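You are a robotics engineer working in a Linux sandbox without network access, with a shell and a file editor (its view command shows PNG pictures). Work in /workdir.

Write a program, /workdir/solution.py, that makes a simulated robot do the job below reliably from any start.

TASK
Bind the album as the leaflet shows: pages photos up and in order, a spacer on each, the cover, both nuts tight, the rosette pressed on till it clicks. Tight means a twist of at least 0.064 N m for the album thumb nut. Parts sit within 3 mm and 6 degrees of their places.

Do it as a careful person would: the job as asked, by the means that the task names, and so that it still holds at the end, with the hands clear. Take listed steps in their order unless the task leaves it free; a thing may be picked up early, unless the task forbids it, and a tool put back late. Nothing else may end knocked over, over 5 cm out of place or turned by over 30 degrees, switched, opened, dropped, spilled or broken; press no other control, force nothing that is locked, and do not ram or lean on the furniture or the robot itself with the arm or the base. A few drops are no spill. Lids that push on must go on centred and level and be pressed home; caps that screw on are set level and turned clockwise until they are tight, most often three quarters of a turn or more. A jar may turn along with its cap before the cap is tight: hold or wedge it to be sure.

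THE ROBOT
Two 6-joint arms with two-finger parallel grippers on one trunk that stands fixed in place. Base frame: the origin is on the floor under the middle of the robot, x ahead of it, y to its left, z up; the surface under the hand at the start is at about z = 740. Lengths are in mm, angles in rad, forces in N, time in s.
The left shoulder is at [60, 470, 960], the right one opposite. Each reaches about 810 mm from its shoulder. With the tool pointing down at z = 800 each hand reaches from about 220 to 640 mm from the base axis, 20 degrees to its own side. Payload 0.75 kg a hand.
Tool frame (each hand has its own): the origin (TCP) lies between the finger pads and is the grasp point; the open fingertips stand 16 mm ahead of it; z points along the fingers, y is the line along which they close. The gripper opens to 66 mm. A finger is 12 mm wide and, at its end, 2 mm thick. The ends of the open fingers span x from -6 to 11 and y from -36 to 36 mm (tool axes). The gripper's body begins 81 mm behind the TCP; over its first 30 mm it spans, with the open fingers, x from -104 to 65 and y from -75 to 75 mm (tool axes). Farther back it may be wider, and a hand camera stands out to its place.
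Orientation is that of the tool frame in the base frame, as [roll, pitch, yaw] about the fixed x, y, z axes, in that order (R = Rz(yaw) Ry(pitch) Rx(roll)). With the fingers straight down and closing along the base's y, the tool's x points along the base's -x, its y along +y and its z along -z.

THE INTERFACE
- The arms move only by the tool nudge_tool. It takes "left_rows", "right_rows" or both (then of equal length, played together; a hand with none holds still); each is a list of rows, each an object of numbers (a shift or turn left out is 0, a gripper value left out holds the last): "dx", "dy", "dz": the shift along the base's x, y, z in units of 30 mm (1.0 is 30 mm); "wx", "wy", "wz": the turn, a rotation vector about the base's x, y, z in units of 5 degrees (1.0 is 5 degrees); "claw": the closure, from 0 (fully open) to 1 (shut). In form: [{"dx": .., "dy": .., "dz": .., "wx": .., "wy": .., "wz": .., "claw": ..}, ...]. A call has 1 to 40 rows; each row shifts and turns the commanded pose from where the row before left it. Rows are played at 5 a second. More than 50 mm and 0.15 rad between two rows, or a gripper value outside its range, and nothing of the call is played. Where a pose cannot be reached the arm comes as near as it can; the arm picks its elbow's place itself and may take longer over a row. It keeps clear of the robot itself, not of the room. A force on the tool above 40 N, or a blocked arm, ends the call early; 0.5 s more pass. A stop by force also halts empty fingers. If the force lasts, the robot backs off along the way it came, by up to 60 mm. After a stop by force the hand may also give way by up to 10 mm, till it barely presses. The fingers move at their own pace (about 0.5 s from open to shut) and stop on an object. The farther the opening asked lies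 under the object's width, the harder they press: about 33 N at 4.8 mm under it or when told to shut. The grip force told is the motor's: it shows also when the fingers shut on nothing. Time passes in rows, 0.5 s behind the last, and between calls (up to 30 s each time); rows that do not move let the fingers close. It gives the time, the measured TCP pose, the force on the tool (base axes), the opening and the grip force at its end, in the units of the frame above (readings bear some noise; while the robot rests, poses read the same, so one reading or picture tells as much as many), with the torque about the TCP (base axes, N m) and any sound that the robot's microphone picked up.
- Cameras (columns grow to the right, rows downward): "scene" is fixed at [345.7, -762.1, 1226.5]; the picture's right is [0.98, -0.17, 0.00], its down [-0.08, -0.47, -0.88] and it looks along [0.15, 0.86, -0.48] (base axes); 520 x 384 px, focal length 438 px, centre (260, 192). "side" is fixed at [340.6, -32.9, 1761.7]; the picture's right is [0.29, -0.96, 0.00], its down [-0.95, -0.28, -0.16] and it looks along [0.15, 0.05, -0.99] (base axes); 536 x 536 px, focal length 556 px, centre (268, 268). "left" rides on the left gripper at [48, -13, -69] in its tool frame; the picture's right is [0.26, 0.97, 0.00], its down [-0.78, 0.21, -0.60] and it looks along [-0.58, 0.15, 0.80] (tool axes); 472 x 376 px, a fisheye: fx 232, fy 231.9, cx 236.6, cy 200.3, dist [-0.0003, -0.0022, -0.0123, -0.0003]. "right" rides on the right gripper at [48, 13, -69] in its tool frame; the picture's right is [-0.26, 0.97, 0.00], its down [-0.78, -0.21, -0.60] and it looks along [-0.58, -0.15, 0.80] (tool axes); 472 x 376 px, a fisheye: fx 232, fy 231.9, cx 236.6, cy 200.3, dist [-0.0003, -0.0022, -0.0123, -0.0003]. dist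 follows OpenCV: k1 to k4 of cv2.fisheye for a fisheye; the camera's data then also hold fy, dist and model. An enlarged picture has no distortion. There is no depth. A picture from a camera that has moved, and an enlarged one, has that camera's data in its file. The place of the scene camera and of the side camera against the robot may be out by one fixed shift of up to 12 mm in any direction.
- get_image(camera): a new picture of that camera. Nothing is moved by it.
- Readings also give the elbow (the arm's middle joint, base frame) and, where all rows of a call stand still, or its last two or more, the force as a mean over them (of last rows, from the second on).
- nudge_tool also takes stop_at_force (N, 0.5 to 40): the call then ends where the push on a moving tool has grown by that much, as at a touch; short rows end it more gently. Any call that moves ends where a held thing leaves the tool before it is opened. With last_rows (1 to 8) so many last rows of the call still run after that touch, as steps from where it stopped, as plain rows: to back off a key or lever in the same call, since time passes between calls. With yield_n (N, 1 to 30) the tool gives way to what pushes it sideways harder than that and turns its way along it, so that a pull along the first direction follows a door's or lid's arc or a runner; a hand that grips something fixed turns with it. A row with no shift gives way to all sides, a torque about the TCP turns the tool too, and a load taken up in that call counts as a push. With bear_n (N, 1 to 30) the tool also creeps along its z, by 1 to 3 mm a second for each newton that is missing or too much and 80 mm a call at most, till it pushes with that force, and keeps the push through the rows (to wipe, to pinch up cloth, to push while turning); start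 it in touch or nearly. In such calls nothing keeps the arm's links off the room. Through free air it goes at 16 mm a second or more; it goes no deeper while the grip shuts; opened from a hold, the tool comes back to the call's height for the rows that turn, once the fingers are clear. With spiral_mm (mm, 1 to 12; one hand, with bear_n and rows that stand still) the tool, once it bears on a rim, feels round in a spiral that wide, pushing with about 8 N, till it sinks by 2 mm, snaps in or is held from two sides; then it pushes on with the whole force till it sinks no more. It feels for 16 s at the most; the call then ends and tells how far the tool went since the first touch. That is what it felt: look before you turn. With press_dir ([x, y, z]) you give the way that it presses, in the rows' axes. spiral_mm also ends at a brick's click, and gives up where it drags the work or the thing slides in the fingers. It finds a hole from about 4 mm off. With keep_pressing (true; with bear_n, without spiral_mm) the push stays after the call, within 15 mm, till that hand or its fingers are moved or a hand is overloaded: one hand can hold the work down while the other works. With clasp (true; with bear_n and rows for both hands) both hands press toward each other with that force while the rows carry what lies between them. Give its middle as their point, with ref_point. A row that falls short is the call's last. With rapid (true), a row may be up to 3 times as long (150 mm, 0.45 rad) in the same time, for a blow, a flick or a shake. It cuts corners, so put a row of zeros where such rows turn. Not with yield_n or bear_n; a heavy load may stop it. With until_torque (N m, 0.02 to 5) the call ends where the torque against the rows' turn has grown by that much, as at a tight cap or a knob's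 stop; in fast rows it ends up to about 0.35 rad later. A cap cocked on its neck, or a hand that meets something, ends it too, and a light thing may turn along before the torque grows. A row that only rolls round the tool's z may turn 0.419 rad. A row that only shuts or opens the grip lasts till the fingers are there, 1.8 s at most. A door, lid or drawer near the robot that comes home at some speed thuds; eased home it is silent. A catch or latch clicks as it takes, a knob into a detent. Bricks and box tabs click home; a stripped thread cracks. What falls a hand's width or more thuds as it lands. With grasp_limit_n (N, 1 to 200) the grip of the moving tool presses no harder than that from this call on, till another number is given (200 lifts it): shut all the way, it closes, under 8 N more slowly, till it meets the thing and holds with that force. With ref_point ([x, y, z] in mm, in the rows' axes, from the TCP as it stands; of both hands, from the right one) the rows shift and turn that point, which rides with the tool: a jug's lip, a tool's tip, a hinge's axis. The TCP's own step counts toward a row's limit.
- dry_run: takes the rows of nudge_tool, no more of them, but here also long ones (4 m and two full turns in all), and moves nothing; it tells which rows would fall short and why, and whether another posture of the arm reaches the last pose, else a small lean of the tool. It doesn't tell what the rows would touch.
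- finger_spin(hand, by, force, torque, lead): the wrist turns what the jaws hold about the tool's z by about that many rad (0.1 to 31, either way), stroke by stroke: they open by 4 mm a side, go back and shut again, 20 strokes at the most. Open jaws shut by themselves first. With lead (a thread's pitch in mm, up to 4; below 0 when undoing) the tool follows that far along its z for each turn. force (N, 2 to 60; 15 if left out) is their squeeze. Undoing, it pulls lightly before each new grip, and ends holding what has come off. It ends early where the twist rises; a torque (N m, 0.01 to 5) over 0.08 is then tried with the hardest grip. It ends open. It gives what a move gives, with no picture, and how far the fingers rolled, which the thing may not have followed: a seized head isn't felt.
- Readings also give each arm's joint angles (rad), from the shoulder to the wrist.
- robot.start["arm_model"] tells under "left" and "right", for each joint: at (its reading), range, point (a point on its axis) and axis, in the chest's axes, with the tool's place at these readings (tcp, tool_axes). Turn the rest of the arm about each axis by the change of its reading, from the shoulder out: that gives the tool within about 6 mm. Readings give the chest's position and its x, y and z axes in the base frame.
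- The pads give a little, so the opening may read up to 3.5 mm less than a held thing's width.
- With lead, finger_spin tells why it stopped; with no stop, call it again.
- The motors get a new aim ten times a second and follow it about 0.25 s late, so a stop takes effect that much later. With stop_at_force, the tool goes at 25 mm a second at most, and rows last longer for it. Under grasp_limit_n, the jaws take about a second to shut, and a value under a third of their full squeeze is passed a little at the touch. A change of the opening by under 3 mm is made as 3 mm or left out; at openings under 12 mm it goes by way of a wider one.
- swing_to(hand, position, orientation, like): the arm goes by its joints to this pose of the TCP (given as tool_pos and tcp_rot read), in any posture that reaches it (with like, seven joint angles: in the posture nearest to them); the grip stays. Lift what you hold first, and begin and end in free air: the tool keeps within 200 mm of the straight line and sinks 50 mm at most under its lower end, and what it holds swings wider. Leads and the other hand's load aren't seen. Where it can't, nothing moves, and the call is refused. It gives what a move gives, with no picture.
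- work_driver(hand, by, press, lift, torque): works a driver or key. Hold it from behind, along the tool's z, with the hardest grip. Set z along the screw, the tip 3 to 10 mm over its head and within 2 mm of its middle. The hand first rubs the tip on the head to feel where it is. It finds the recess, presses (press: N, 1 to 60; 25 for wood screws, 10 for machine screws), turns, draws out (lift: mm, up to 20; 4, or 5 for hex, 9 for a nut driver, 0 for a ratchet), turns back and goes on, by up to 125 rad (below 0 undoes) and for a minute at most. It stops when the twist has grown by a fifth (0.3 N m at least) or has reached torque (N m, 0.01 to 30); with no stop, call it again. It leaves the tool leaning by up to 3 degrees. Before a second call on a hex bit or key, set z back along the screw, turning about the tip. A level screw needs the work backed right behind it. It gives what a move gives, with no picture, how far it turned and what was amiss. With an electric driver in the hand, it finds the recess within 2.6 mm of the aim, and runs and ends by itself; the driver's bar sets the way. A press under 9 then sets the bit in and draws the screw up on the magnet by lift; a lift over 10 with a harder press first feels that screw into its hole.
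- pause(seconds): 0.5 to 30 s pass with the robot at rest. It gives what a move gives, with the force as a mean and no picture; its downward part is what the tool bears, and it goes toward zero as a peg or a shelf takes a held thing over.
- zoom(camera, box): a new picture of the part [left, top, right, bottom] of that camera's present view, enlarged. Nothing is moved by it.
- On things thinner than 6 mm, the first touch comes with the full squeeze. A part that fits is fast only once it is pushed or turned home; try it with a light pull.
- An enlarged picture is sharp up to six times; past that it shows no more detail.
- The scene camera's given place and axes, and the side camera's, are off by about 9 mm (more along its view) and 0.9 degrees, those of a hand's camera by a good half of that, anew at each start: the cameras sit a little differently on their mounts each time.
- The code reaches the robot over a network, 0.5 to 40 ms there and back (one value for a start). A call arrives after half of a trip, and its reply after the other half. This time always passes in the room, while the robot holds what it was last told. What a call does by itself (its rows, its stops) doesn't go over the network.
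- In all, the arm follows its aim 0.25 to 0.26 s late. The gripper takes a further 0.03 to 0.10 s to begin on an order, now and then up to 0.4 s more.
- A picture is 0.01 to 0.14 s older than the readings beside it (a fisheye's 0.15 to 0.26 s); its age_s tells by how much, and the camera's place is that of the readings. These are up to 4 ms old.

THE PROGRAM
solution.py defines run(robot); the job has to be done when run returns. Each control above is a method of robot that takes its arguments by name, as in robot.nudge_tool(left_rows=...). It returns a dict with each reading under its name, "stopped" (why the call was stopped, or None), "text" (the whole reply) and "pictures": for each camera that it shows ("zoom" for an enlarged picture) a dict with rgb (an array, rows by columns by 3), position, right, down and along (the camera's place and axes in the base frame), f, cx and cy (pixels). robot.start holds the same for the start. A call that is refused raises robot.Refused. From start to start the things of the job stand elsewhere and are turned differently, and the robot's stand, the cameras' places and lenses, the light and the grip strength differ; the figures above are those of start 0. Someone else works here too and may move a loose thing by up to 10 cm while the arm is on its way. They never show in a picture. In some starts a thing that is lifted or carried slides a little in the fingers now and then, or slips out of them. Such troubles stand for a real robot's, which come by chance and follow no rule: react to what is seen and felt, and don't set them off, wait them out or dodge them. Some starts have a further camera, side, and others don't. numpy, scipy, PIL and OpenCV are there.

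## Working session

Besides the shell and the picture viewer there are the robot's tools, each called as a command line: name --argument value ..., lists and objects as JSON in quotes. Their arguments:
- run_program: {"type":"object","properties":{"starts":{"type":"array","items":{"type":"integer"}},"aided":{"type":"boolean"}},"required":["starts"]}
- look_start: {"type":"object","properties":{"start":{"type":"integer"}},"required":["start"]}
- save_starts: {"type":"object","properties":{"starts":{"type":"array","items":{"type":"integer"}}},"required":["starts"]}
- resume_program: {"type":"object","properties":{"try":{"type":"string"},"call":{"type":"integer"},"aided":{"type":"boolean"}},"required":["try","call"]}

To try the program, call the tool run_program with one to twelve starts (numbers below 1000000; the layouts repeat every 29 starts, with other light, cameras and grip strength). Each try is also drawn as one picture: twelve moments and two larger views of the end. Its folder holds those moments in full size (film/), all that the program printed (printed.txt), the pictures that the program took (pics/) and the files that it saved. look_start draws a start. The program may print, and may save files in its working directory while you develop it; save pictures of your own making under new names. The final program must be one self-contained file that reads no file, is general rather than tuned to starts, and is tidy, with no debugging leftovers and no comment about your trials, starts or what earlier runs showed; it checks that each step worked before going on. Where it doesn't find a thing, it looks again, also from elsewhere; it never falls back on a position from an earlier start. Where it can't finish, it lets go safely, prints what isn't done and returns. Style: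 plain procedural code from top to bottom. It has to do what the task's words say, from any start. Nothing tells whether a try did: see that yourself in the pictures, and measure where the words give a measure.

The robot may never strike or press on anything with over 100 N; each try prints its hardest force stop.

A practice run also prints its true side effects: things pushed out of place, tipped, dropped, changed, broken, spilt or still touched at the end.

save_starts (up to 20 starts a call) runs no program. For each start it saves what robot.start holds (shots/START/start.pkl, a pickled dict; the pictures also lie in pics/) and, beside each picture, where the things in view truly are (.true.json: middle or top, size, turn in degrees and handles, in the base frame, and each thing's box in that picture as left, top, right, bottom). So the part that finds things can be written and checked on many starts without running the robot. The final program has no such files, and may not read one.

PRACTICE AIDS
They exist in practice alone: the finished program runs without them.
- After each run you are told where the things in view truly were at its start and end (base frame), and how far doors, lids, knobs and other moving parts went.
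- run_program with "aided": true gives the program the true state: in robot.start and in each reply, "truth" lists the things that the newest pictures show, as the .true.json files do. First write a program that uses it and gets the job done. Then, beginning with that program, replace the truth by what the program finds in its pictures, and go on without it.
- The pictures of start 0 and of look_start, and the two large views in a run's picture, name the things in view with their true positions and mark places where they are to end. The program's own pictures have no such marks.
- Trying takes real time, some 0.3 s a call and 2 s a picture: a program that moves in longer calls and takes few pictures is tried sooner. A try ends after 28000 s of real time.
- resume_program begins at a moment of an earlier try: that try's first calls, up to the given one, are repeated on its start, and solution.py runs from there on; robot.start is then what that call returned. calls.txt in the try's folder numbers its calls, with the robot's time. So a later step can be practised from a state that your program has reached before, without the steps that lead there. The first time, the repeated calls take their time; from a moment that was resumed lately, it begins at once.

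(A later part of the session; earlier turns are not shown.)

```bash
cd /workdir && cat c_plan.py
```

```text
# ---------------------------------------------------------------- planning

def base_pose(arm):
    """Pose of the robot's base in the board's frame."""
    return frame(rot(arm.calib[3:6]), arm.calib[:3])


def floor_under(place, margin=-1):
    """Height of the album, widened by a margin, the board or the table, whichever lies under a place."""
    if world.album is not None and (abs(apply(inv(world.album), place)[:2]) < KINDS['back cover'].half + margin).all():
        return world.stack
    return ground_under(place)


def obstacles(but, loose=True):
    """Boxes (poses, half sizes, tops) round all that is known to be there, but for one thing or all loose ones."""
    boxes = world.fixtures + [(np.eye(4), BOARD_HALF, 0), (np.eye(4), 9 * BOARD_HALF, TABLE)]
    boxes += [(thing.pose @ flat(*middle, 0), half, thing.pose[2, 3] + top) for thing in world.things
              if thing is not but and thing.pose is not None and (loose or thing.bound)
              for middle, half, top in thing.kind.blocks]
    poses, halves, tops = zip(*boxes)
    return np.array([inv(pose) for pose in poses]), np.array(halves), np.array(tops)


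def depths_in(points, boxes):
    """For each box and point: how far the point is inside the box's sides, and how far under its top."""
    poses, halves, tops = boxes
    local = points @ poses[:, :2, :3].transpose(0, 2, 1) + poses[:, None, :2, 3]
    inside = halves[:, None] - abs(local)
    return np.minimum(inside[..., 0], inside[..., 1]), tops[:, None] - points[:, 2]


def intrusion(points, boxes, margin):
    """How deep points reach into the boxes, widened by a margin."""
    inside, under = depths_in(points, boxes)
    return max(np.minimum(inside + margin, 3 * under).max(), 0)


def shortfall(points, boxes, margin):
    """How far points have to rise to be above the boxes, widened by a margin."""
    inside, under = depths_in(points, boxes)
    return under[inside > -margin].max()


@functools.cache
def hand_points(opening):
    """Points all over the fingers and the gripper's body."""
    corners = np.reshape(finger_points(opening, [0, 4, 8, 13, 19, 26, 34, 43, 53, 65, 80]), (-1, 4, 3))
    body = [[x, y, -95] for x in range(-104, 66, 13) for y in (-22, -11, 0, 11, 22)] + [[-20, 75, -95], [-20, -75, -95]]
    return np.concatenate([np.linspace(corners[:, :2], corners[:, :1:-1], 5).reshape(-1, 3), body])


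def lowest_finger(tip):
    return apply(tip, [[-4.9, 0, 0], [4.9, 0, 0]])[:, 2].min()


def crowding(arm, tip, opening, boxes):
    """What speaks against a pose for how deep the hand would reach into things. Off the board's sides is a wall."""
    points = apply(tip, hand_points(opening))
    free = np.maximum(BOARD_HALF + (10, 60), abs(tip[:2, 3]) + 26)
    beyond = np.max([points[:, 0] - free[0], abs(points[:, 1]) - free[1], base_pose(arm)[0, 3] + 228 - points[:, 0]], 0)
    return max(intrusion(points, boxes, 4), np.minimum(beyond, 92 - points[:, 2]).max()) ** 2 / 2


def strain(arm, tip):
    """How awkward a pose is for an arm; infinite where the arm cannot take it."""
    q = joints_for(arm, tip)
    room = np.minimum(q - arm.limits[:, 0], arm.limits[:, 1] - q)
    if room[1] < 0.025 or room[2] < 0.2 or room[[3, 5]].min() < 0.1 or q[4] < 0.1:
        return np.inf
    return (max(0.2 - room[1], 0) / 0.08) ** 2 + (max(0.35 - q[4], 0) / 0.12) ** 2 + (q[5] > 0)


def effort(arm, tip, opening, boxes):
    cost = strain(arm, tip)
    return cost if cost == np.inf else cost + crowding(arm, tip, opening, boxes)


def cheapest(options):
    """Of some tuples, the one that begins with the least cost."""
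    return min(options, key=lambda option: option[0])


def carrying_heights(arm, path):
    """Heights of the fingertips along a path of postures at which hand and load pass over everything."""
    load = apply(arm.held, underside(world.in_hand.kind))
    points, boxes = np.concatenate([hand_points(round(arm.opening)), load]), obstacles(world.in_hand)
    heights = [tip[2, 3] + shortfall(apply(tip, points), boxes, 22) + 12 for tip in (tip_pose(arm, q) for q in path)]
    return np.maximum(ndimage.maximum_filter1d(heights, 3), 18)


def round_grasp(post, yaw, lean):
    """Where the fingertips go to turn a nut on a post."""
    dip = 4.9 * np.sin(np.radians(lean))
    return flat(*post[:2], POST_TOP - 2.5, yaw) @ leaning([1.2 * dip, 0, dip], 0, lean)


def stroke_yaws(arm, post, lean, first=141, span=282):
    """The easiest clockwise run of yaws, an eighth of a turn at most, for a hand round a post: (cost, yaws).

    It lies within a span from a first yaw on, in degrees."""
    yaws = np.radians(first - np.arange(0, span + 1, 3))
    strains = np.array([strain(arm, round_grasp(post, yaw, lean)) for yaw in yaws])
    strains = np.maximum(strains, 4 * strains - 6.6)
    return cheapest((100 / count - 6 + strains[at:at + count].max() + 0.2 * abs(yaws[at]), yaws[at:at + count])
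                    for count in range(6, 17) for at in range(len(yaws) - count + 1))


def opening_for(kind):
    return min(2 * kind.half[1] + (14 if kind.round else 10), 66)


def grasp_level(kind, pose, hold):
    """How far above a thing's underside the fingertips end: as deep as the hold asks and the floor allows."""
    if kind.round:
        return -hold.depth
    fingers = apply(pose, [[hold.offset, side * (kind.half[1] + out), 0] for side in (1, -1) for out in (1, 6)])
    return max(-hold.depth, *((floor_under(place) + 0.3 - place[2]) / pose[2, 2] for place in fingers))


def grasp_pose(kind, pose, hold, short=0):
    """Where the fingertips take a thing that lies at a pose, or so many mm short of that."""
    dip = 4.9 * np.sin(np.radians(hold.lean))
    return pose @ leaning([hold.offset + 0.6 * dip * kind.round, 0, grasp_level(kind, pose, hold) + dip + short],
                          hold.turn, hold.lean)


def holds(kind):
    """The ways to hold a kind of thing, each with what speaks against it."""
    fair = kind.half[0] / 7 if kind.round else 22
    return [SimpleNamespace(lean=lean, offset=offset, turn=turn, depth=depth,
                            cost=((lean - 31) / 14) ** 2 + (max(lean - 37, 0) / 4) ** 2 + (offset / fair) ** 2
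                            + 1.5 * (depth != kind.depths[0]))
            for lean in LEANS for offset in kind.offsets for depth in kind.depths
            for turn in ((0, np.pi) if kind.turns == 1 else (0,))]


def hindrance(arm, kind, pose, hold, boxes):
    """What stands in the fingers' way, and how little of a thing's edge they would get."""
    bite = kind.thick - grasp_level(kind, pose, hold)
    return crowding(arm, grasp_pose(kind, pose, hold), opening_for(kind), boxes) + (max(1.5 - bite, 0) / 0.4) ** 2


def best_turn(arm, kind, pose, hold, boxes=None):
    """Of the poses in which a thing looks the same, the easiest for a hold: (cost, pose)."""
    options = []
    for yaw in np.arange(kind.turns) * 2 * np.pi / kind.turns:
        turned = pose @ flat(0, 0, 0, yaw)
        tip = grasp_pose(kind, turned, hold)
        cost = strain(arm, tip) + 0.2 * abs(heading(tip))
        options.append((cost + hindrance(arm, kind, turned, hold, boxes) if boxes and cost < np.inf else cost, turned))
    return cheapest(options)


def ways_to_take(kind, pose, boxes):
    """All ways to take a thing that lies at a pose: (cost, arm, hold, its pose for that hold)."""
    return [(hold.cost + cost, arm, hold, turned) for arm in world.arms.values() for hold in holds(kind)
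            for cost, turned in [best_turn(arm, kind, pose, hold, boxes)]]


def free_spots(kind, boxes):
    """Bare places between the arms where a thing can be put down flat."""
    base, edge, spots = base_pose(world.arms['left']), -BOARD_HALF[0], []
    for yaw in (0,) if kind.round else (0, -0.45, 0.45, -0.9, 0.9):
        length = abs(apply(flat(0, 0, 0, yaw), underside(kind))[:, 0]).max()
        for x in edge + np.array([35, 65, 95, 130, -length - 12, -length - 40]):
            for y in base[1, 3] + np.arange(-120, 121, 12 if yaw == 0 and not kind.round else 24):
                spot = flat(x, y, 0 if x > edge else TABLE, yaw)
                if intrusion(apply(spot, underside(kind)), boxes, 9) < 0.1:
                    spots.append(spot)
    return spots


def plan(thing, cost_at_goal, set_down):
    """Chooses the arm and the hold for a thing, and a spot to leave it at where one arm cannot do all.

    cost_at_goal(arm, hold) tells how awkward the work with it would be. Returns (cost, arm, hold, pose, spot)."""
    kind, boxes = thing.kind, obstacles(thing)
    takes = ways_to_take(kind, thing.pose, boxes)
    gives = [np.inf if kind.round and hold.offset else cost_at_goal(arm, hold) for _, arm, hold, _ in takes]
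    best = cheapest((take[0] + give + 100 * set_down, *take[1:], None) for take, give in zip(takes, gives))
    if best[0] > HANDOVER:
        firsts = sorted(takes, key=lambda take: take[0])[:4]
        seconds = sorted(((give + take[2].cost, *take[1:3]) for take, give in zip(takes, gives)),
                         key=lambda second: second[0])[:4]
        for spot in free_spots(kind, boxes):
            later = HANDOVER + (spot[2, 3] < 0) + min(cost + best_turn(arm, kind, spot, hold, boxes)[0]
                                                      for cost, arm, hold in seconds)
            for cost, arm, hold, pose in firsts:
                if cost + later < best[0]:
                    put, turned = best_turn(arm, kind, spot, hold, boxes)
                    best = cheapest([best, (cost + later + put, arm, hold, pose, turned)])
    print('  plan', thing.name, round(best[0], 1), best[1].name, list(vars(best[2]).values())[:4], np.degrees(heading(best[3])).round(), None if best[4] is None else (best[4][:3, 3].round(), np.degrees(heading(best[4])).round()), 'hind', round(hindrance(best[1], kind, best[3], best[2], boxes), 1))
    return best


def easiest_spot(arm, thing, hold, tilts):
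    """Of the free spots and some ways to leave a thing over them, the easiest for an arm: (cost, pose)."""
    boxes = obstacles(thing)
    poses = [spot @ tilt for spot in free_spots(KINDS[thing.name], boxes) for tilt in tilts]
    tips = [grasp_pose(thing.kind, pose, hold) for pose in poses]
    return cheapest((effort(arm, tip, opening_for(thing.kind), boxes), pose) for tip, pose in zip(tips, poses))


def plan_pinch(thing):
    """Chooses how to take a steeply leaning part by its faces, and where to leave it: (cost, arm, grasp, spot).

    The grasp is the tool's pose in the part's frame. The part still leans at the spot, and keels over there."""
    kind, boxes, up, steep = thing.kind, obstacles(thing), np.sign(thing.pose[2, 1]), np.radians(52)
    rim = frame(rot([-up * np.pi / 2, 0, 0]), [0, up * max(kind.half[1] - 12, 2), kind.thick / 2])
    grasps = [rim @ leaning([x, 0, 0], turn, lean) for x in (0, -18, 18) for turn in (0, np.pi) for lean in LEANS]
    takes = sorted(((effort(arm, thing.pose @ grasp, 24, boxes) + abs(grasp[0, 3]) / 18, arm, grasp)
                    for arm in world.arms.values() for grasp in grasps), key=lambda take: take[0])[:4]
    middle = kind.half[1] * np.array([0, up * (np.cos(steep) - 1), np.sin(steep)])
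    tilt = frame(rot([up * steep, 0, 0]), middle + 3 * UP)
    spots = [spot @ flat(0, 0, 0, yaw) @ tilt for spot in free_spots(kind, boxes) for yaw in (0, np.pi)]
    return cheapest((cost + effort(arm, spot @ grasp, 30, boxes) + np.linalg.norm(gap(thing.pose, spot)[:3]) / 100,
                     arm, grasp, spot) for cost, arm, grasp in takes for spot in spots)


def plan_stroke(kind, edge, way, length, boxes):
    """The easiest level stroke of the fingertips that shoves a point of an edge: (cost, arm, opening, start, end).

    Two tips side by side steer best. Shut ones, edgewise and tipped forward, get into a narrow gap."""
    ahead, top, best = np.arctan2(way[1], way[0]), edge[2] + kind.thick, (np.inf,)
    hands = [(ahead + turn, 0, kind.half[1], 0) for turn in (0, np.pi)]
    hands += [(yaw, 0, 0, length / 30) for yaw in np.radians(np.arange(-135, 136, 15))]
    hands += [(ahead + turn, 0.55, 0, 1 + length / 30) for turn in (np.pi / 2, -np.pi / 2)]
    for arm, lean, (yaw, roll, opening, cost) in itertools.product(world.arms.values(), (10, 25, 36, 42), hands):
        tip = frame(rot(np.cross(UP, way) * roll), edge) @ leaning([0, 0, 0], yaw, lean)
        tip = raised(tip, max(floor_under(edge), edge[2] - 5) - lowest_finger(tip))
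        points = apply(tip, hand_points(opening))
        low = points[(points[:, 2] < top + 0.5) & (np.linalg.norm(points - edge, axis=1) < 70)]
        reach = ((low - edge) @ way).max(initial=0)
        cost += max(strain(arm, flat(*way * run) @ tip) for run in (-reach - 5, length / 2 - reach, length - reach))
        for back, margin in ((reach + 5, 3.5), (2.2 if roll else reach + 1.5, 0.8)) if cost < best[0] else ():
            run = np.linspace(-back, length - reach, length // 8 + 2)[:, None] * way
            lift = shortfall((points + run[:, None]).reshape(-1, 3), boxes, margin) + 0.3
            start, end = (raised(flat(*step) @ tip, max(lift, 0)) for step in run[[0, -1]])
            slipping = (max(lowest_finger(start) - edge[2] - min(kind.thick, 5) + 1.4, 0) / 0.4) ** 2
            total = cost + 2 / margin + slipping + crowding(arm, end, opening, boxes)
            best = cheapest([best, (total, arm, opening, start, end)])
    return best


def plan_shove(thing):
    """Chooses how to shove a thing to where it is easier to take: (cost, edge, arm, opening, start, end).

    A shove toward the robot is worth a try even where it leads to no good place; one that has failed costs more."""
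    kind, boxes, best = thing.kind, obstacles(thing), (np.inf,)
    body, firm = apply(thing.pose, underside(kind)) + 4 * UP, obstacles(thing, loose=False)
    pushes = [(side * np.eye(3)[axis], slide) for side in (1, -1)
              for axis, slides in enumerate([(0,), (0, -20, 20, -45, 45)]) for slide in slides]
    for out, slide in pushes:
        way, edge = thing.pose[:3, :3] @ out * [1, 1, 0], apply(thing.pose, [slide, 0, 0] - out * np.r_[kind.half, 0])
        way, tries = way / np.linalg.norm(way), sum(np.linalg.norm((edge - old)[:2]) < 8 for old in thing.shoves)
        for length in (12, 24, 40, 60, 85, 110) if abs(slide) < kind.half[0] else ():
            cost = 12 * tries + length / 25 + abs(slide) * (length + 12) / 300
            bump = max(intrusion(body + way * run, firm, 0) for run in range(4, length + 1, 4))
            if bump > intrusion(body, firm, 0) + 1.5 or cost > best[0]:
                break
            level = flat(*(thing.pose[:3, 3] + way * length)[:2], 0, heading(thing.pose))
            height = shortfall(apply(level, underside(kind)), firm, 1)
            cost += min(height - shortfall(level[None, :3, 3], firm, -3), 12) / 1.5
            hope = 30 + 100 * max(way[0] - 0.3, 0) - min(length, 60) / 8
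            cost += min(cheapest(ways_to_take(kind, raised(level, height), boxes))[0], hope)
            stroke = plan_stroke(kind, edge, way, length, boxes) if cost < best[0] else (np.inf,)
            best = cheapest([best, (cost + stroke[0], edge, *stroke[1:])])
    return best
```

View /workdir/runs/045_start209/pics/787_right.png

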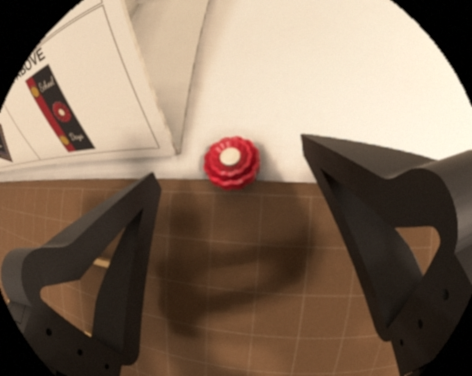

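View /workdir/runs/045_start209/pics/795_right.png

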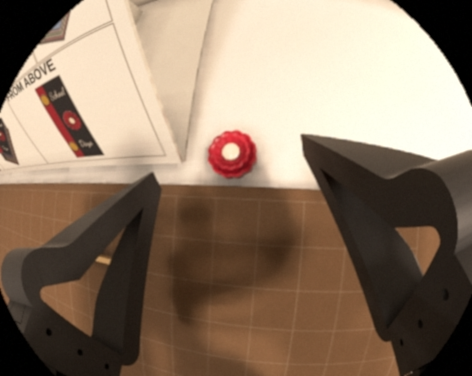

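```bash
cd /workdir && cat a_core.py | sed -n 1,330p
```

```text
import functools
import itertools
from types import SimpleNamespace

import cv2
import numpy as np
from scipy import ndimage, optimize, stats
from scipy.spatial.transform import Rotation

BOARD_HALF = np.array([160.0, 380.0])
BOARD_HEIGHT = 746.0
TABLE = -6.0
ASKEW = -2.0
GRID = 25.4
BROWN = np.array([115.0, 83.0, 56.0])
UP = np.array([0.0, 0.0, 1.0])
TURNING = [0, 1, 3, 4, 5, 6]
SAG = np.array([0, 23, 10, 0, 0, 0]) / 1000
BAND = np.array([2.5, 15, 8, 3, 3, 3]) / 1000
RUN_UP = np.array([5, 20, 18, 12, 12, 12]) / 1000
STIFFNESS = np.array([43, 265, 227, 10, 70, 10])
SAFE = 64.0
PIXEL = 2.0
HANDOVER = 6.0
POST_X, POST_Y, POST_TOP = 40.0, 20.0, 38.0
LEDGE = 30.0
STUD_Y = -8.5
PITCH = 0.8
TIGHT = 0.064
LEANS = (0, 10, 18, 25, 31, 36, 39, 42, 44)
PAGE_ORDER = ("red", "cream", "green", "pink", "blue")

world = SimpleNamespace(robot=None, arms={}, things=[], fixtures=[], album=None, stack=3.0,
                        snapped=False, view=None, in_hand=None)


class Trouble(Exception):
    """Something that the program cannot put right."""


# ---------------------------------------------------------------- geometry

def rot(vector):
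    return cv2.Rodrigues(np.array(vector, float))[0]


def frame(axes, place):
    pose = np.eye(4)
    pose[:3, :3], pose[:3, 3] = axes, place
    return pose


def flat(x, y, z, yaw=0.0):
    return frame(rot([0, 0, yaw]), [x, y, z])


def inv(pose):
    return frame(pose[:3, :3].T, -pose[:3, :3].T @ pose[:3, 3])


def apply(pose, points):
    return np.asarray(points, float) @ pose[:3, :3].T + pose[:3, 3]


def gap(start, end):
    """Shift and rotation vector that lead from one pose to another."""
    return np.r_[end[:3, 3] - start[:3, 3], Rotation.from_matrix(end[:3, :3] @ start[:3, :3].T).as_rotvec()]


def shifted(pose, step):
    return frame(rot(step[3:]) @ pose[:3, :3], pose[:3, 3] + step[:3])


def raised(pose, height):
    return frame(pose[:3, :3], pose[:3, 3] + height * UP)


def turned_about(place, yaw, pose):
    return flat(*place, yaw) @ flat(*-place) @ pose


def heading(pose):
    return np.arctan2(pose[1, 0], pose[0, 0])


def wrap(angle):
    return (angle + np.pi) % (2 * np.pi) - np.pi


def leaning(place, yaw, lean):
    """Tool pose with the fingers pointing down and, by lean degrees, toward yaw; the camera is on top."""
    return frame(rot([0, 0, yaw]) @ rot([0, -np.radians(lean), 0]) @ np.diag([1.0, -1.0, -1.0]), place)


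def angle_about(axis, u, v):
    return np.arctan2(np.linalg.det([axis, u, v]), u @ v - (axis @ u) * (axis @ v))


# -------------------------------------------------------------- kinematics

def forward(arm, q):
    pose = np.eye(4)
    for axis, point, turn in zip(arm.axes, arm.points, q - arm.at):
        axes = rot(axis * turn)
        pose = pose @ frame(axes, point - axes @ point)
    return pose @ arm.home


def inverse(arm, pose):
    """Joint angles for a pose as the motors read it, elbow up; the arm stretches toward what is too far."""
    axes, (shoulder, elbow, wrist) = arm.axes, arm.points[[1, 2, 4]]
    motion = pose @ inv(arm.home)
    goal, upper, fore = apply(motion, wrist) - shoulder, shoulder - elbow, wrist - elbow
    bend = angle_about(axes[2], fore, upper)
    cosine = (upper @ upper + fore @ fore - goal @ goal) / 2 / np.linalg.norm(upper) / np.linalg.norm(fore)
    d = np.zeros(6)
    d[2] = bend - np.sign(bend) * np.arccos(np.clip(cosine, -1, 1))
    d[0] = angle_about(axes[0], wrist - shoulder, goal)
    d[1] = angle_about(axes[1], rot(axes[2] * d[2]) @ fore - upper, goal @ rot(axes[0] * d[0]))
    rest = (rot(axes[0] * d[0]) @ rot(axes[1] * d[1]) @ rot(axes[2] * d[2])).T @ motion[:3, :3]
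    bend = angle_about(axes[4], axes[5], axes[3])
    d[4] = bend - np.sign(bend) * np.arccos(np.clip(axes[3] @ rest @ axes[5], -1, 1))
    d[3] = angle_about(axes[3], rot(axes[4] * d[4]) @ axes[5], rest @ axes[5])
    d[5] = angle_about(axes[5], axes[4], (rot(axes[3] * d[3]) @ rot(axes[4] * d[4])).T @ rest @ axes[4])
    return wrap(arm.at + d)


def tip_pose(arm, q=None, calib=None):
    """True pose of the point between the fingertips, in the board's frame."""
    q, calib = arm.q if q is None else q, arm.calib if calib is None else calib
    return frame(rot(calib[3:6]), calib[:3]) @ forward(arm, q + calib[6:12]) @ flat(*calib[12:])


def joints_for(arm, tip):
    calib = arm.calib
    return inverse(arm, inv(frame(rot(calib[3:6]), calib[:3])) @ tip @ flat(*-calib[12:])) - calib[6:12]


def read_pose(reply, name):
    return frame(Rotation.from_euler('xyz', reply[name + '_tcp_rot']).as_matrix(), reply[name + '_tool_pos'])


def note(reply):
    """Takes both arms' state from a reply; joint and tool readings are merged."""
    for name, arm in world.arms.items():
        q = np.array(reply[name + '_joint angles'])[TURNING]
        pose, weight = forward(arm, q), np.repeat([1 / 0.2, 1 / 0.0007], 3)
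        slope = np.array([gap(pose, forward(arm, q + 1e-3 * e)) * weight / 1e-3 for e in np.eye(6)])
        arm.q = q + np.linalg.solve(slope @ slope.T + np.eye(6) / 0.0007 ** 2,
                                    slope @ (gap(pose, read_pose(reply, name)) * weight))
        arm.opening = reply[name + '_opening']
    world.snapped |= any(line.startswith('heard') and ('snap' in line or 'click' in line)
                         for line in reply.get('text', '').splitlines())
    return reply


def make_arm(start, name):
    """An arm's model and state.

    q: joint readings; aim: where the motors were sent; sure: whether that aim is known; felt: lags of the joints;
    calib: base pose, joint offsets and fingertip place, with their covariance, spread; mount: the camera's pose and
    held: the load's pose, both in the fingertips' frame; taken: the load's pose when gripped; gain: white balance."""
    model = start['arm_model'][name]
    chest = frame(np.array(start['chest axes']).T, start['chest position'])
    axes = np.array(model['axis'])[TURNING] @ chest[:3, :3].T
    tool = Rotation.from_matrix(np.array(model['tool_axes']).T).as_matrix()
    return SimpleNamespace(
        name=name, side=1 if name == 'left' else -1, axes=axes / np.linalg.norm(axes, axis=1)[:, None],
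        points=apply(chest, np.array(model['point'])[TURNING]), at=np.array(model['at'])[TURNING],
        limits=np.array(model['range'])[TURNING], home=chest @ frame(tool, model['tcp']),
        calib=np.r_[0, 0, -BOARD_HEIGHT, np.zeros(9), 1, 0, 14.5],
        spread=np.diag(np.r_[60, 60, 5, 0.004, 0.004, 0.1, 0.001, [0.03] * 5, 2, 1, 2] ** 2),
        felt=[(np.full(6, 9), np.full(6, way), SAG - way * BAND) for way in (1, -1)],
        q=None, aim=None, sure=False, parked=False, opening=None, held=None, taken=None, hold=None,
        mount=None, seen_at=None, gain=np.ones(3))


# ------------------------------------------------------------------ motion

def play(arm, aims, openings, **options):
    """Sends the motors through a list of joint aims, one a row. A stop leaves their aim unknown."""
    rows, pose = [], forward(arm, arm.aim)
    for aim, opening in zip(aims, openings):
        aim = np.clip(aim, arm.limits[:, 0] + 0.01, arm.limits[:, 1] - 0.01)
        step, pose = gap(pose, forward(arm, aim)), forward(arm, aim)
        count = int(max(np.linalg.norm(step[:3]) / 48, np.linalg.norm(step[3:]) / 0.145)) + 1
        values = (np.r_[step[:3] / 30, np.degrees(step[3:]) / 5] / count).tolist()
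        values += [] if opening is None else [float(1 - opening / 66)]
        rows += [dict(zip(('dx', 'dy', 'dz', 'wx', 'wy', 'wz', 'claw'), values))] * count
    for first in range(0, len(rows), 40):
        reply = note(world.robot.nudge_tool(**{arm.name + '_rows': rows[first:first + 40]}, yield_n=30, **options))
        arm.aim = aim
        if reply['stopped'] or 'out of reach' in reply['text']:
            arm.aim, arm.sure = arm.q - hang(arm, arm.q)[0], False
            break
    return reply


def hang(arm, q):
    """How far each joint sags from its aim, and its dead band, as felt in postures like this one."""
    postures, ways, lags = np.array(arm.felt).transpose(1, 0, 2)
    weight = abs(ways) * (0.03 + np.exp(-((postures - q)[:, :3] ** 2).sum(1, keepdims=True) / 0.1))
    ahead, back = ((weight * lags * side).sum(0) / (weight * side).sum(0) for side in (ways > 0, ways < 0))
    return (ahead + back) / 2, np.maximum(back - ahead, 0) / 2


def spaced(arm, path, pace, turn=0.09):
    """Postures along a path of postures, about pace mm apart, with a gentle start and end."""
    poses = [forward(arm, q) for q in path]
    steps = [gap(a, b) for a, b in zip(poses, poses[1:])]
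    length = [max(np.linalg.norm(s[:3]) / pace, np.linalg.norm(s[3:]) / turn, abs(d).max() / turn / 2, 1e-6)
              for s, d in zip(steps, np.diff(path, axis=0))]
    marks = np.r_[0, np.cumsum(length)]
    share = np.linspace(0, 1, int(marks[-1] * 1.5) + 3)[1:]
    share = share * share * (3 - 2 * share)
    return list(np.array([np.interp(share * marks[-1], marks, joint) for joint in np.transpose(path)]).T)


def aims_for(arm, postures):
    """Motor aims that make up for sag and friction along postures, and the way each joint last went."""
    aims, way, last = [], np.zeros(6), arm.q
    for q in postures:
        moved = abs(q - last) > 0.0015
        way, last = np.where(moved, np.sign(q - last), way), np.where(moved, q, last)
        sag, band = hang(arm, q)
        aims.append(q - sag + way * band)
    return aims, way


def follow(arm, postures, free=True, opening=None, after=0, **options):
    """Goes through postures and ends with the joints at ease. In free air it learns how they hang.

    The fingers go to an opening first, or after so many postures."""
    aims, way = aims_for(arm, postures)
    start, end, still = arm.q, postures[-1], [arm.aim] * (opening is not None and not after)
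    rows = still + aims + [aims[-1]] * 2 + [end - hang(arm, end)[0]]
    reply = play(arm, rows, [None] * after + [opening] * (len(rows) - after), **options)
    if free and arm.sure:
        moved = np.ptp([start] + postures, axis=0) > 0.004
        arm.felt.append((arm.q, way * moved * (aims[-1] < arm.limits[:, 1] - 0.01), arm.q - aims[-1]))
    return reply


def swing(arm, q):
    """Goes to a posture through free air; this also makes the motors' aim known."""
    pose = forward(arm, q)
    try:
        reply = note(world.robot.swing_to(
            hand=arm.name, position=pose[:3, 3].tolist(), like=np.insert(q, 2, 0).tolist(),
            orientation=Rotation.from_matrix(pose[:3, :3]).as_euler('xyz').tolist()))
    except world.robot.Refused:
        print('  REFUSED')
        return
    arm.aim, arm.sure = q, not reply['stopped']


def line(arm, start, goal):
    """Postures along a short straight move. The elbow's friction costs most, so the others stand in for it."""
    here, path, others = tip_pose(arm, start), [start], np.delete(np.eye(6), 2, 0)
    weight = np.repeat([10, 200], 3)
    for share in np.linspace(0, 1, 5)[1:]:
        q, target = path[-1], shifted(here, gap(here, goal) * share)
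        for _ in range(2):
            pose = tip_pose(arm, q)
            slope = np.array([gap(pose, tip_pose(arm, q + 1e-3 * e)) * weight / 1e-3 for e in others])
            q = q + np.linalg.solve(slope @ slope.T + 400 * np.eye(5), slope @ (gap(pose, target) * weight)) @ others
        path.append(q)
    if np.linalg.norm(gap(tip_pose(arm, q), goal)[3:]) > 0.025:
        return [start] + [joints_for(arm, shifted(here, gap(here, goal) * share)) for share in (0.25, 0.5, 0.75, 1)]
    return path


def glide(arm, goal, pace=5, **options):
    """A short straight move of the fingertips."""
    return follow(arm, spaced(arm, line(arm, arm.q, goal), pace), **options)


def wriggling(arm, path, pace=0.35):
    """Postures that creep along a path while the tool sways by a millimetre, so that holes find their posts."""
    postures = np.array(spaced(arm, path, pace))
    phase = 2 * np.pi * np.arange(len(postures))[::-1]
    return list(postures + np.outer(np.sin(phase / 9), [0.0022, 0, 0, 0, 0, 0])
                + np.outer(np.sin(phase / 6), [0, 0, 0, 0, 0.007, 0]))


def wriggle(arm, goal, pace=0.35):
    follow(arm, wriggling(arm, line(arm, arm.q, goal), pace), free=False)


def come_down(arm, goal, bias=0, depth=0, sway=False):
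    """Comes down on a pose with all joints on the move, which repeats best, and goes depth mm on.

    Returns the bias on the joints that would have met the pose."""
    onward = line(arm, joints_for(arm, goal), raised(goal, -max(depth, 8)))
    start = onward[0] - np.where(onward[-1] - onward[0] < -0.002, -RUN_UP, RUN_UP)
    postures = spaced(arm, [arm.q, start + bias], 8)
    if sway:
        postures += spaced(arm, np.array([start] + onward[:2]) + bias, 4) + wriggling(arm, np.array(onward[1:]) + bias)
    else:
        postures += spaced(arm, np.array([start] + onward[:5 if depth else 1]) + bias, 4)
    follow(arm, postures, free=False)
    return bias + onward[0] - arm.q


def crossing(arm, start, end, heights):
    """Postures that lead by the joints from one to another, with the fingertips at these heights."""
    path = np.linspace(start, end, len(heights))
    for q, height in zip(path, heights):
        for _ in range(2):
            z = tip_pose(arm, q)[2, 3]
            q[1] += 0.01 * (height - z) / (tip_pose(arm, q + [0, 0.01, 0, 0, 0, 0])[2, 3] - z)
    return list(path)


def travel(arm, goal, height=SAFE, opening=None):
    """Rises to a safe height, crosses over and comes down on a pose. A load is carried low, in case it falls."""
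    if not arm.sure:
        here = tip_pose(arm)
        follow(arm, spaced(arm, line(arm, arm.q, raised(here, max(height + 30 - here[2, 3], 0))), 12))
        swing(arm, arm.q)
    here, end = tip_pose(arm), joints_for(arm, goal)
    if arm.held is None:
        heights, pace = np.linspace(max(height, here[2, 3]), max(height, goal[2, 3] + 8), 12), 36
    else:
        heights, pace = carrying_heights(arm, crossing(arm, arm.q, end, np.full(12, 40))), 26
        heights[0], heights[-1] = max(heights[0], here[2, 3]), max(heights[-1], goal[2, 3] + 8)
    lift = line(arm, arm.q, raised(here, heights[0] - here[2, 3]))
    drop = line(arm, end, raised(goal, heights[-1] - goal[2, 3]))[::-1]
    rise = spaced(arm, lift, 12) if heights[0] > here[2, 3] + 3 else []
    follow(arm, rise + spaced(arm, crossing(arm, lift[-1], drop[0], heights), pace, 0.12) + spaced(arm, drop, 12),
```

```bash
cd /workdir && cat a_core.py | sed -n 330,620p
```

```text
    follow(arm, rise + spaced(arm, crossing(arm, lift[-1], drop[0], heights), pace, 0.12) + spaced(arm, drop, 12),
           opening=opening, after=len(rise))
    if arm.sure:
        swing(arm, arm.aim)


def grip(arm, opening, limit=200):
    claw = float(np.clip(1 - opening / 66, 0, 1))
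    return note(world.robot.nudge_tool(**{arm.name + '_rows': [{'claw': claw}, {}]}, grasp_limit_n=limit))


def feel_friction(arm):
    """Feels each joint's dead band by coming to one posture from both sides."""
    middle = arm.q
    for way in (1, -1, 1, -1):
        far = middle - way * np.array([12, 45, -30, 15, 15, 15]) / 1000
        follow(arm, spaced(arm, [arm.q, far], 25) + spaced(arm, [far, middle], 10))


# ----------------------------------------------------------------- cameras

def given_pose(picture):
    axes = np.array([picture['right'], picture['down'], picture['along']]).T
    return frame(Rotation.from_matrix(axes).as_matrix(), picture['position'])


def project(picture, points):
    """Pixels of points given in the camera's frame."""
    off_axis = np.hypot(points[..., 0], points[..., 1]) + 1e-9
    angle = np.arctan2(off_axis, points[..., 2])
    if 'dist' in picture:
        radius = angle * np.polyval(np.r_[picture['dist'][::-1], 1], angle ** 2)
    else:
        radius = np.tan(angle)
    scale = np.where(angle < 1.06, radius, 50) / off_axis
    return np.stack([picture['f'] * scale * points[..., 0] + picture['cx'] - 0.5,
                     picture.get('fy', picture['f']) * scale * points[..., 1] + picture['cy'] - 0.5], -1)


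def rays(picture, pixels):
    """Directions, in the camera's frame, of fisheye pixels."""
    plane = (pixels + 0.5 - [picture['cx'], picture['cy']]) / [picture['f'], picture['fy']]
    radius = np.linalg.norm(plane, axis=-1, keepdims=True) + 1e-9
    angle = radius
    for _ in range(4):
        angle = radius / np.polyval(np.r_[picture['dist'][::-1], 1], angle ** 2)
    return np.concatenate([plane / radius * np.sin(angle), np.cos(angle)], -1)


def sample(image, picture, pose, points):
    """Image values at points of a thing whose pose in the camera's frame is given; NaN out of view."""
    pixels = project(picture, apply(pose, points)).astype(np.float32).reshape(len(points), -1, 2)
    values = cv2.remap(image, pixels[..., 0], pixels[..., 1], cv2.INTER_CUBIC,
                       borderMode=cv2.BORDER_CONSTANT, borderValue=[np.nan] * 4)
    return values.reshape(points.shape[:-1] + image.shape[2:])


def profiles(image, picture, pose, points, along, across, offsets, width):
    """Image values on short lines across an edge, each averaged along the edge."""
    spots = (points[:, None, None] + across[:, None, None] * offsets[:, None, None]
             + along[:, None, None] * np.linspace(-width, width, 7)[:, None])
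    return sample(image, picture, pose, spots).mean(2)


def peaks(scores, offsets):
    """Place and height of each row's highest peak; no height where it lies at the row's end."""
    scores = np.nan_to_num(scores)
    index, rows = np.clip(scores.argmax(1), 1, len(offsets) - 2), np.arange(len(scores))
    a, b, c = scores[rows, index - 1], scores[rows, index], scores[rows, index + 1]
    shift = np.clip(0.5 * (a - c) / np.minimum(a - 2 * b + c, -1e-9), -1, 1)
    return offsets[index] + shift * (offsets[1] - offsets[0]), b * (b >= a) * (b >= c)


def fit_lines(picture, pose_of, prior, spread, guess, points, along, found, noise):
    """Adjusts parameters till a model's edges pass through the points found on them.

    Returns the parameters, their covariance and each point's miss in pixels."""
    pixels = project(picture, apply(pose_of(guess), found))
    weight, steps = np.linalg.inv(spread), np.sqrt(np.diag(spread)) * 1e-3
    for _ in range(5):
        pose = pose_of(guess)
        model = project(picture, apply(pose, points))
        normal = (project(picture, apply(pose, points + 0.3 * along)) - model)[:, ::-1] * [1, -1]
        normal /= np.linalg.norm(normal, axis=1, keepdims=True) + 1e-9
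        miss = ((pixels - model) * normal).sum(1)
        slope = np.array([((project(picture, apply(pose_of(guess + step), points)) - model) * normal).sum(1)
                          for step in np.diag(steps)]) / steps[:, None]
        scale = max(noise, 1.5 * np.median(abs(miss)))
        trust = slope / (scale * (1 + (miss / scale) ** 2)) ** 2
        information = trust @ slope.T + weight
        guess = guess + np.linalg.solve(information, trust @ miss + weight @ (prior - guess))
    return guess, np.linalg.inv(information), miss


def segments(*lines):
    """Points, about so many mm apart, and directions along (start, end, spacing) lines."""
    points, along = [], []
    for start, end, spacing in lines:
        run = np.subtract(end, start, dtype=float)
        count = max(1, round(np.linalg.norm(run) / spacing))
        points += [start + run * (k + 0.5) / count for k in range(count)]
        along += [run / np.linalg.norm(run)] * count
    return np.array(points), np.array(along)


# ------------------------------------------------------------- calibration

def calibrate_mount(arm):
    """Finds where the hand's camera sits, from the open fingers' outline against the bare table."""
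    picture = world.robot.zoom(camera=arm.name, box=[120, 80, 360, 272])['pictures']['zoom']
    nominal = inv(forward(arm, arm.q) @ flat(*arm.calib[12:])) @ given_pose(picture)
    lines = []
    for side in (1, -1):
        a, b, c, d, e = (np.array([[11.0, 12.3, -27.4], [4.9, 1.45, 0], [4.9, 0.15, 0], [-4.9, 0.05, 0],
                                   [-14.2, 2.55, -27.4]]) + [0, arm.opening / 2, 0]) * [1, side, 1]
        lines += [(*pair[::side], 1.5) for pair in ((a, b), (c, d), (d, e))]
    points, along = segments(*lines)
    grey = picture['rgb'].astype(np.float32).mean(2)
    grey /= np.percentile(grey, 75)
    across = np.cross(points - nominal[:3, 3], along)
    across /= np.linalg.norm(across, axis=1, keepdims=True)
    shifts = np.mgrid[-16:17:2, -16:17:2, -16:17:2].reshape(3, -1).T
    outside, inside = (sample(np.minimum(grey, 0.6), picture, inv(nominal), points + across * d - shifts[:, None])
                       for d in (1.2, -1.2))
    shift = np.r_[shifts[np.nan_to_num(outside - inside).sum(1).argmax()], 0, 0, 0]
    spread = np.diag(np.repeat([6.0, 0.008], 3) ** 2)
    for reach in (3, 1.5, 1):
        offsets = np.linspace(-reach, reach, 31)
        values = profiles(grey, picture, inv(shifted(nominal, shift)), points, along, across, offsets, 0.4)
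        offset, height = peaks(np.gradient(values, axis=1), offsets)
        ok = height > 0.02
        if ok.sum() < 30:
            return False
        shift, _, miss = fit_lines(picture, lambda s: inv(shifted(nominal, s)), np.zeros(6), spread, shift,
                                   points[ok], along[ok], (points + across * offset[:, None])[ok], 0.5)
    arm.mount = shifted(nominal, shift)
    print('mount', arm.name, shift.round(3), (abs(miss) < 1).sum(), len(points), np.median(abs(miss)))
    return (abs(miss) < 1).sum() > 0.7 * len(points)


def board_in_camera(arm, calib=None):
    return inv(tip_pose(arm, calib=calib) @ arm.mount)


def find_board(arm):
    """From high up, fits the board's outline; the board's frame is then the frame of all poses."""
    picture = world.robot.get_image(camera=arm.name)['pictures'][arm.name]
    rgb = cv2.GaussianBlur(picture['rgb'].astype(np.float32), (0, 0), 0.8) + 1
    bright = rgb.min(2)
    rgb /= np.median(rgb[(bright > np.percentile(bright, 75)) & (bright < np.percentile(bright, 92))], axis=0)
    red, green, blue = rgb.transpose(2, 0, 1)
    brown = (red > 1.12 * green) & (red < 1.7 * green) & (green > 1.1 * blue) & (green < 1.8 * blue) & (red > 0.2)
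    labels, count = ndimage.label(ndimage.binary_opening(brown, iterations=2))
    if not count:
        return False
    board = labels == np.bincount(labels[brown & (labels > 0)]).argmax()
    arm.gain = (BROWN / np.median(picture['rgb'][board], axis=0)).astype(np.float32)
    rim = ndimage.binary_dilation(board) & ~ndimage.binary_fill_holes(board)
    hull = cv2.fillConvexPoly(np.zeros(rim.shape, np.uint8), cv2.convexHull(cv2.findNonZero(board.astype(np.uint8))), 1)
    rim &= ndimage.maximum_filter(blue * (hull == 0), 7) > 0.5
    if rim.sum() < 200:
        return False
    directions = rays(picture, np.argwhere(rim)[:, ::-1])

    def on_board(calib):
        camera = inv(board_in_camera(arm, calib))
        ways = directions @ camera[:3, :3].T
        return camera[:2, 3] - ways[:, :2] * camera[2, 3] / np.minimum(ways[:, 2:], -0.1)

    start, sigma = arm.calib.copy(), np.sqrt(np.diag(arm.spread))
    corners = cv2.boxPoints(cv2.minAreaRect(on_board(start).astype(np.float32)))
    short = min(corners[1] - corners[0], corners[2] - corners[1], key=np.linalg.norm)
    base = inv(flat(*corners.mean(0), 0, np.arctan(short[1] / short[0]))) @ frame(rot(start[3:6]), start[:3])
    start[:6] = gap(np.eye(4), base)
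    fit = optimize.least_squares(
        lambda d: np.r_[(abs(on_board(start + d * sigma)) - BOARD_HALF).max(1) / 3, d], np.zeros(15), loss='soft_l1')
    arm.calib = start + fit.x * sigma
    print('board', arm.name, rim.sum(), np.median(abs(fit.fun)), arm.calib.round(3))
    if not locate(arm, picture).locked:
        return False
    print('rim', np.percentile(abs((abs(on_board(arm.calib)) - BOARD_HALF).max(1)), [50, 75, 90]))
    return np.percentile(abs((abs(on_board(arm.calib)) - BOARD_HALF).max(1)), 88) < 10


def grid_lines():
    lines = [([i * GRID, (j + 0.1) * GRID, 0], [i * GRID, (j + 0.9) * GRID, 0], 10)
             for i in range(-6, 7) for j in range(-14, 14)]
    lines += [([(i + 0.1) * GRID, j * GRID, 0], [(i + 0.9) * GRID, j * GRID, 0], 10)
              for i in range(-6, 6) for j in range(-14, 15)]
    return segments(*lines)


GRID_POINTS, GRID_ALONG = grid_lines()


def finger_points(opening, depths):
    """Corners of the two fingers' cross-sections at these depths behind their tips."""
    d = np.array(depths, float)[:, None]
    corners = np.stack([[4.9, 4.9, -4.9, -4.9] + d * [0.22, 0.22, -0.34, -0.34],
                        [0, 1.5, 1.5, 0] + d * [0.05, 0.4, 0.4, 0.08] + opening / 2, -d * [1, 1, 1, 1]], -1)
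    return [corners.reshape(-1, 3) * [1, side, 1] for side in (1, -1)]


def without_fingers(arm, picture, rgb):
    """The picture with NaN where the fingers hide the view."""
    hidden = np.zeros(rgb.shape[:2], np.uint8)
    for finger in finger_points(arm.opening, np.arange(0, 81, 10)):
        pixels = project(picture, apply(inv(arm.mount), finger)).round().astype(np.int32)
        for first in range(0, len(pixels) - 4, 4):
            cv2.fillConvexPoly(hidden, cv2.convexHull(pixels[first:first + 8]), 1)
    return np.where(ndimage.binary_dilation(hidden, iterations=2)[..., None], np.nan, rgb).astype(np.float32)


def outline_shift(picture, pose, bare, white):
    """How far from its expected place the board shows, by where its bare top meets the white table."""
    corners = np.array([[1, 1, 0], [-1, 1, 0], [-1, -1, 0], [1, -1, 0], [1, 1, 0]]) * np.r_[BOARD_HALF, 0]
    points, along = segments(*[(a, b, 12) for a, b in zip(corners, corners[1:])])
    steps, out, shift = np.arange(-32, 33, 2), 4 * np.cross(along, UP), np.zeros(3)
    for axis in np.eye(3)[:2]:
        own, shifts = abs(out @ axis) > 1, np.outer(steps, axis)
        inside, outside = (sample(image.astype(np.float32), picture, pose, (points + step)[own] + shifts[:, None])
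                           for image, step in ((bare, -out), (white, out)))
        scores = np.nansum(inside * outside, 1) - 0.1 * abs(steps)
        shift += shifts[scores.argmax()] * (scores.max() > 3)
    return shift


def locate(arm, picture):
    """Corrects the arm's calibration by the grid on the board; gives the picture with its true pose."""
    rgb = picture['rgb'].astype(np.float32)
    soft = cv2.GaussianBlur(rgb, (0, 0), 0.8) + 1
    pose = board_in_camera(arm)
    ratio = np.log(soft * arm.gain / BROWN)
    level = ratio.mean(2)
    bare = (abs(ratio - level[..., None]).max(2) < 0.13) & (level > -0.8) & (level < 0.4)
    ridges = np.clip(cv2.GaussianBlur(level, (0, 0), 0.3) - cv2.GaussianBlur(level, (0, 0), 2.2), -0.1, 0.1)
    ridges = (ridges * ndimage.binary_erosion(bare, iterations=2)).astype(np.float32)
    moved = 0 if arm.seen_at is None else np.linalg.norm(arm.q - arm.seen_at)
    spread = arm.spread + np.diag(np.r_[0.2, 0.2, 0.1, 0, 0, 0.0005, [0.0005 + 0.004 * moved] * 6, 0, 0, 0] ** 2)
    calib, locked = arm.calib.copy(), False
    if tip_pose(arm)[2, 3] > 80:
        calib[:3] -= outline_shift(picture, pose, bare, ratio[..., 2] > 0.8)
    across, pose = np.cross(UP, GRID_ALONG), board_in_camera(arm, calib)
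    pixels = project(picture, apply(pose, GRID_POINTS))
    sharp = np.linalg.norm(project(picture, apply(pose, GRID_POINTS + across)) - pixels, axis=1) > 0.45
    shown = sharp & (pixels > 3).all(1) & (pixels < np.array(rgb.shape[1::-1]) - 4).all(1)
    points, along, across = GRID_POINTS[shown], GRID_ALONG[shown], across[shown]
    for reach in (12, 6, 3, 1.5) if len(points) > 30 else ():
        offsets = np.linspace(-reach, reach, int(reach * 6) + 5)
        offset, height = peaks(profiles(ridges, picture, board_in_camera(arm, calib), points, along, across,
                                        offsets, 3), offsets)
        ok, locked = height > 0.006, False
        ways, shifts = along[ok, :2] > 0.5, (across * offset[:, None])[ok]
        if ways.sum(0).min() < 12:
            break
        common = np.array([np.median(shifts[ways[:, 1], 0]), np.median(shifts[ways[:, 0], 1]), 0])
        calib[:3] -= common
        calib, after, miss = fit_lines(picture, lambda c: board_in_camera(arm, c), arm.calib, spread, calib,
                                       points[ok], along[ok], points[ok] + shifts - common, 0.4)
        good = abs(miss) < 0.4
        locked = (ways[good].sum(0) > np.maximum(0.55 * ways.sum(0), 12)).all()
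    if locked:
        if np.linalg.norm(gap(tip_pose(arm), tip_pose(arm, calib=calib))[:3]) > 4: print('  locate', arm.name, good.sum(), good.mean().round(2), np.median(abs(miss)).round(2), (gap(tip_pose(arm), tip_pose(arm, calib=calib)) * [1, 1, 1, 1000, 1000, 1000]).round(1))
        arm.calib, arm.spread, arm.seen_at = calib, after, arm.q
    if not locked: print('  NOLOCK', arm.name)
    return SimpleNamespace(picture=picture, rgb=without_fingers(arm, picture, rgb * arm.gain), white=255 * arm.gain,
                           board=board_in_camera(arm), tip=tip_pose(arm), locked=locked)


def look(arm):
    return locate(arm, world.robot.get_image(camera=arm.name)['pictures'][arm.name])


def set_up(arm):
    """Turns the hand camera-side up and calibrates it on the fingers and on the board."""
    for x, y in ((270, 190), (230, 280), (250, 110)):
        swing(arm, joints_for(arm, leaning([x, arm.side * y, 110], 0, 30)))
        grip(arm, 66)
        if calibrate_mount(arm):
            break
    else:
        raise Trouble('the fingers of the %s hand could not be made out' % arm.name)
    base = arm.calib
    for x, y in ((420, 100), (380, 180), (470, 40)):
        arm.calib = base
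        swing(arm, joints_for(arm, leaning([x, arm.side * y, 190], 0, 33)))
        note(world.robot.pause(seconds=0.5))
        if find_board(arm):
            return feel_friction(arm)
    raise Trouble('the board could not be found')
```

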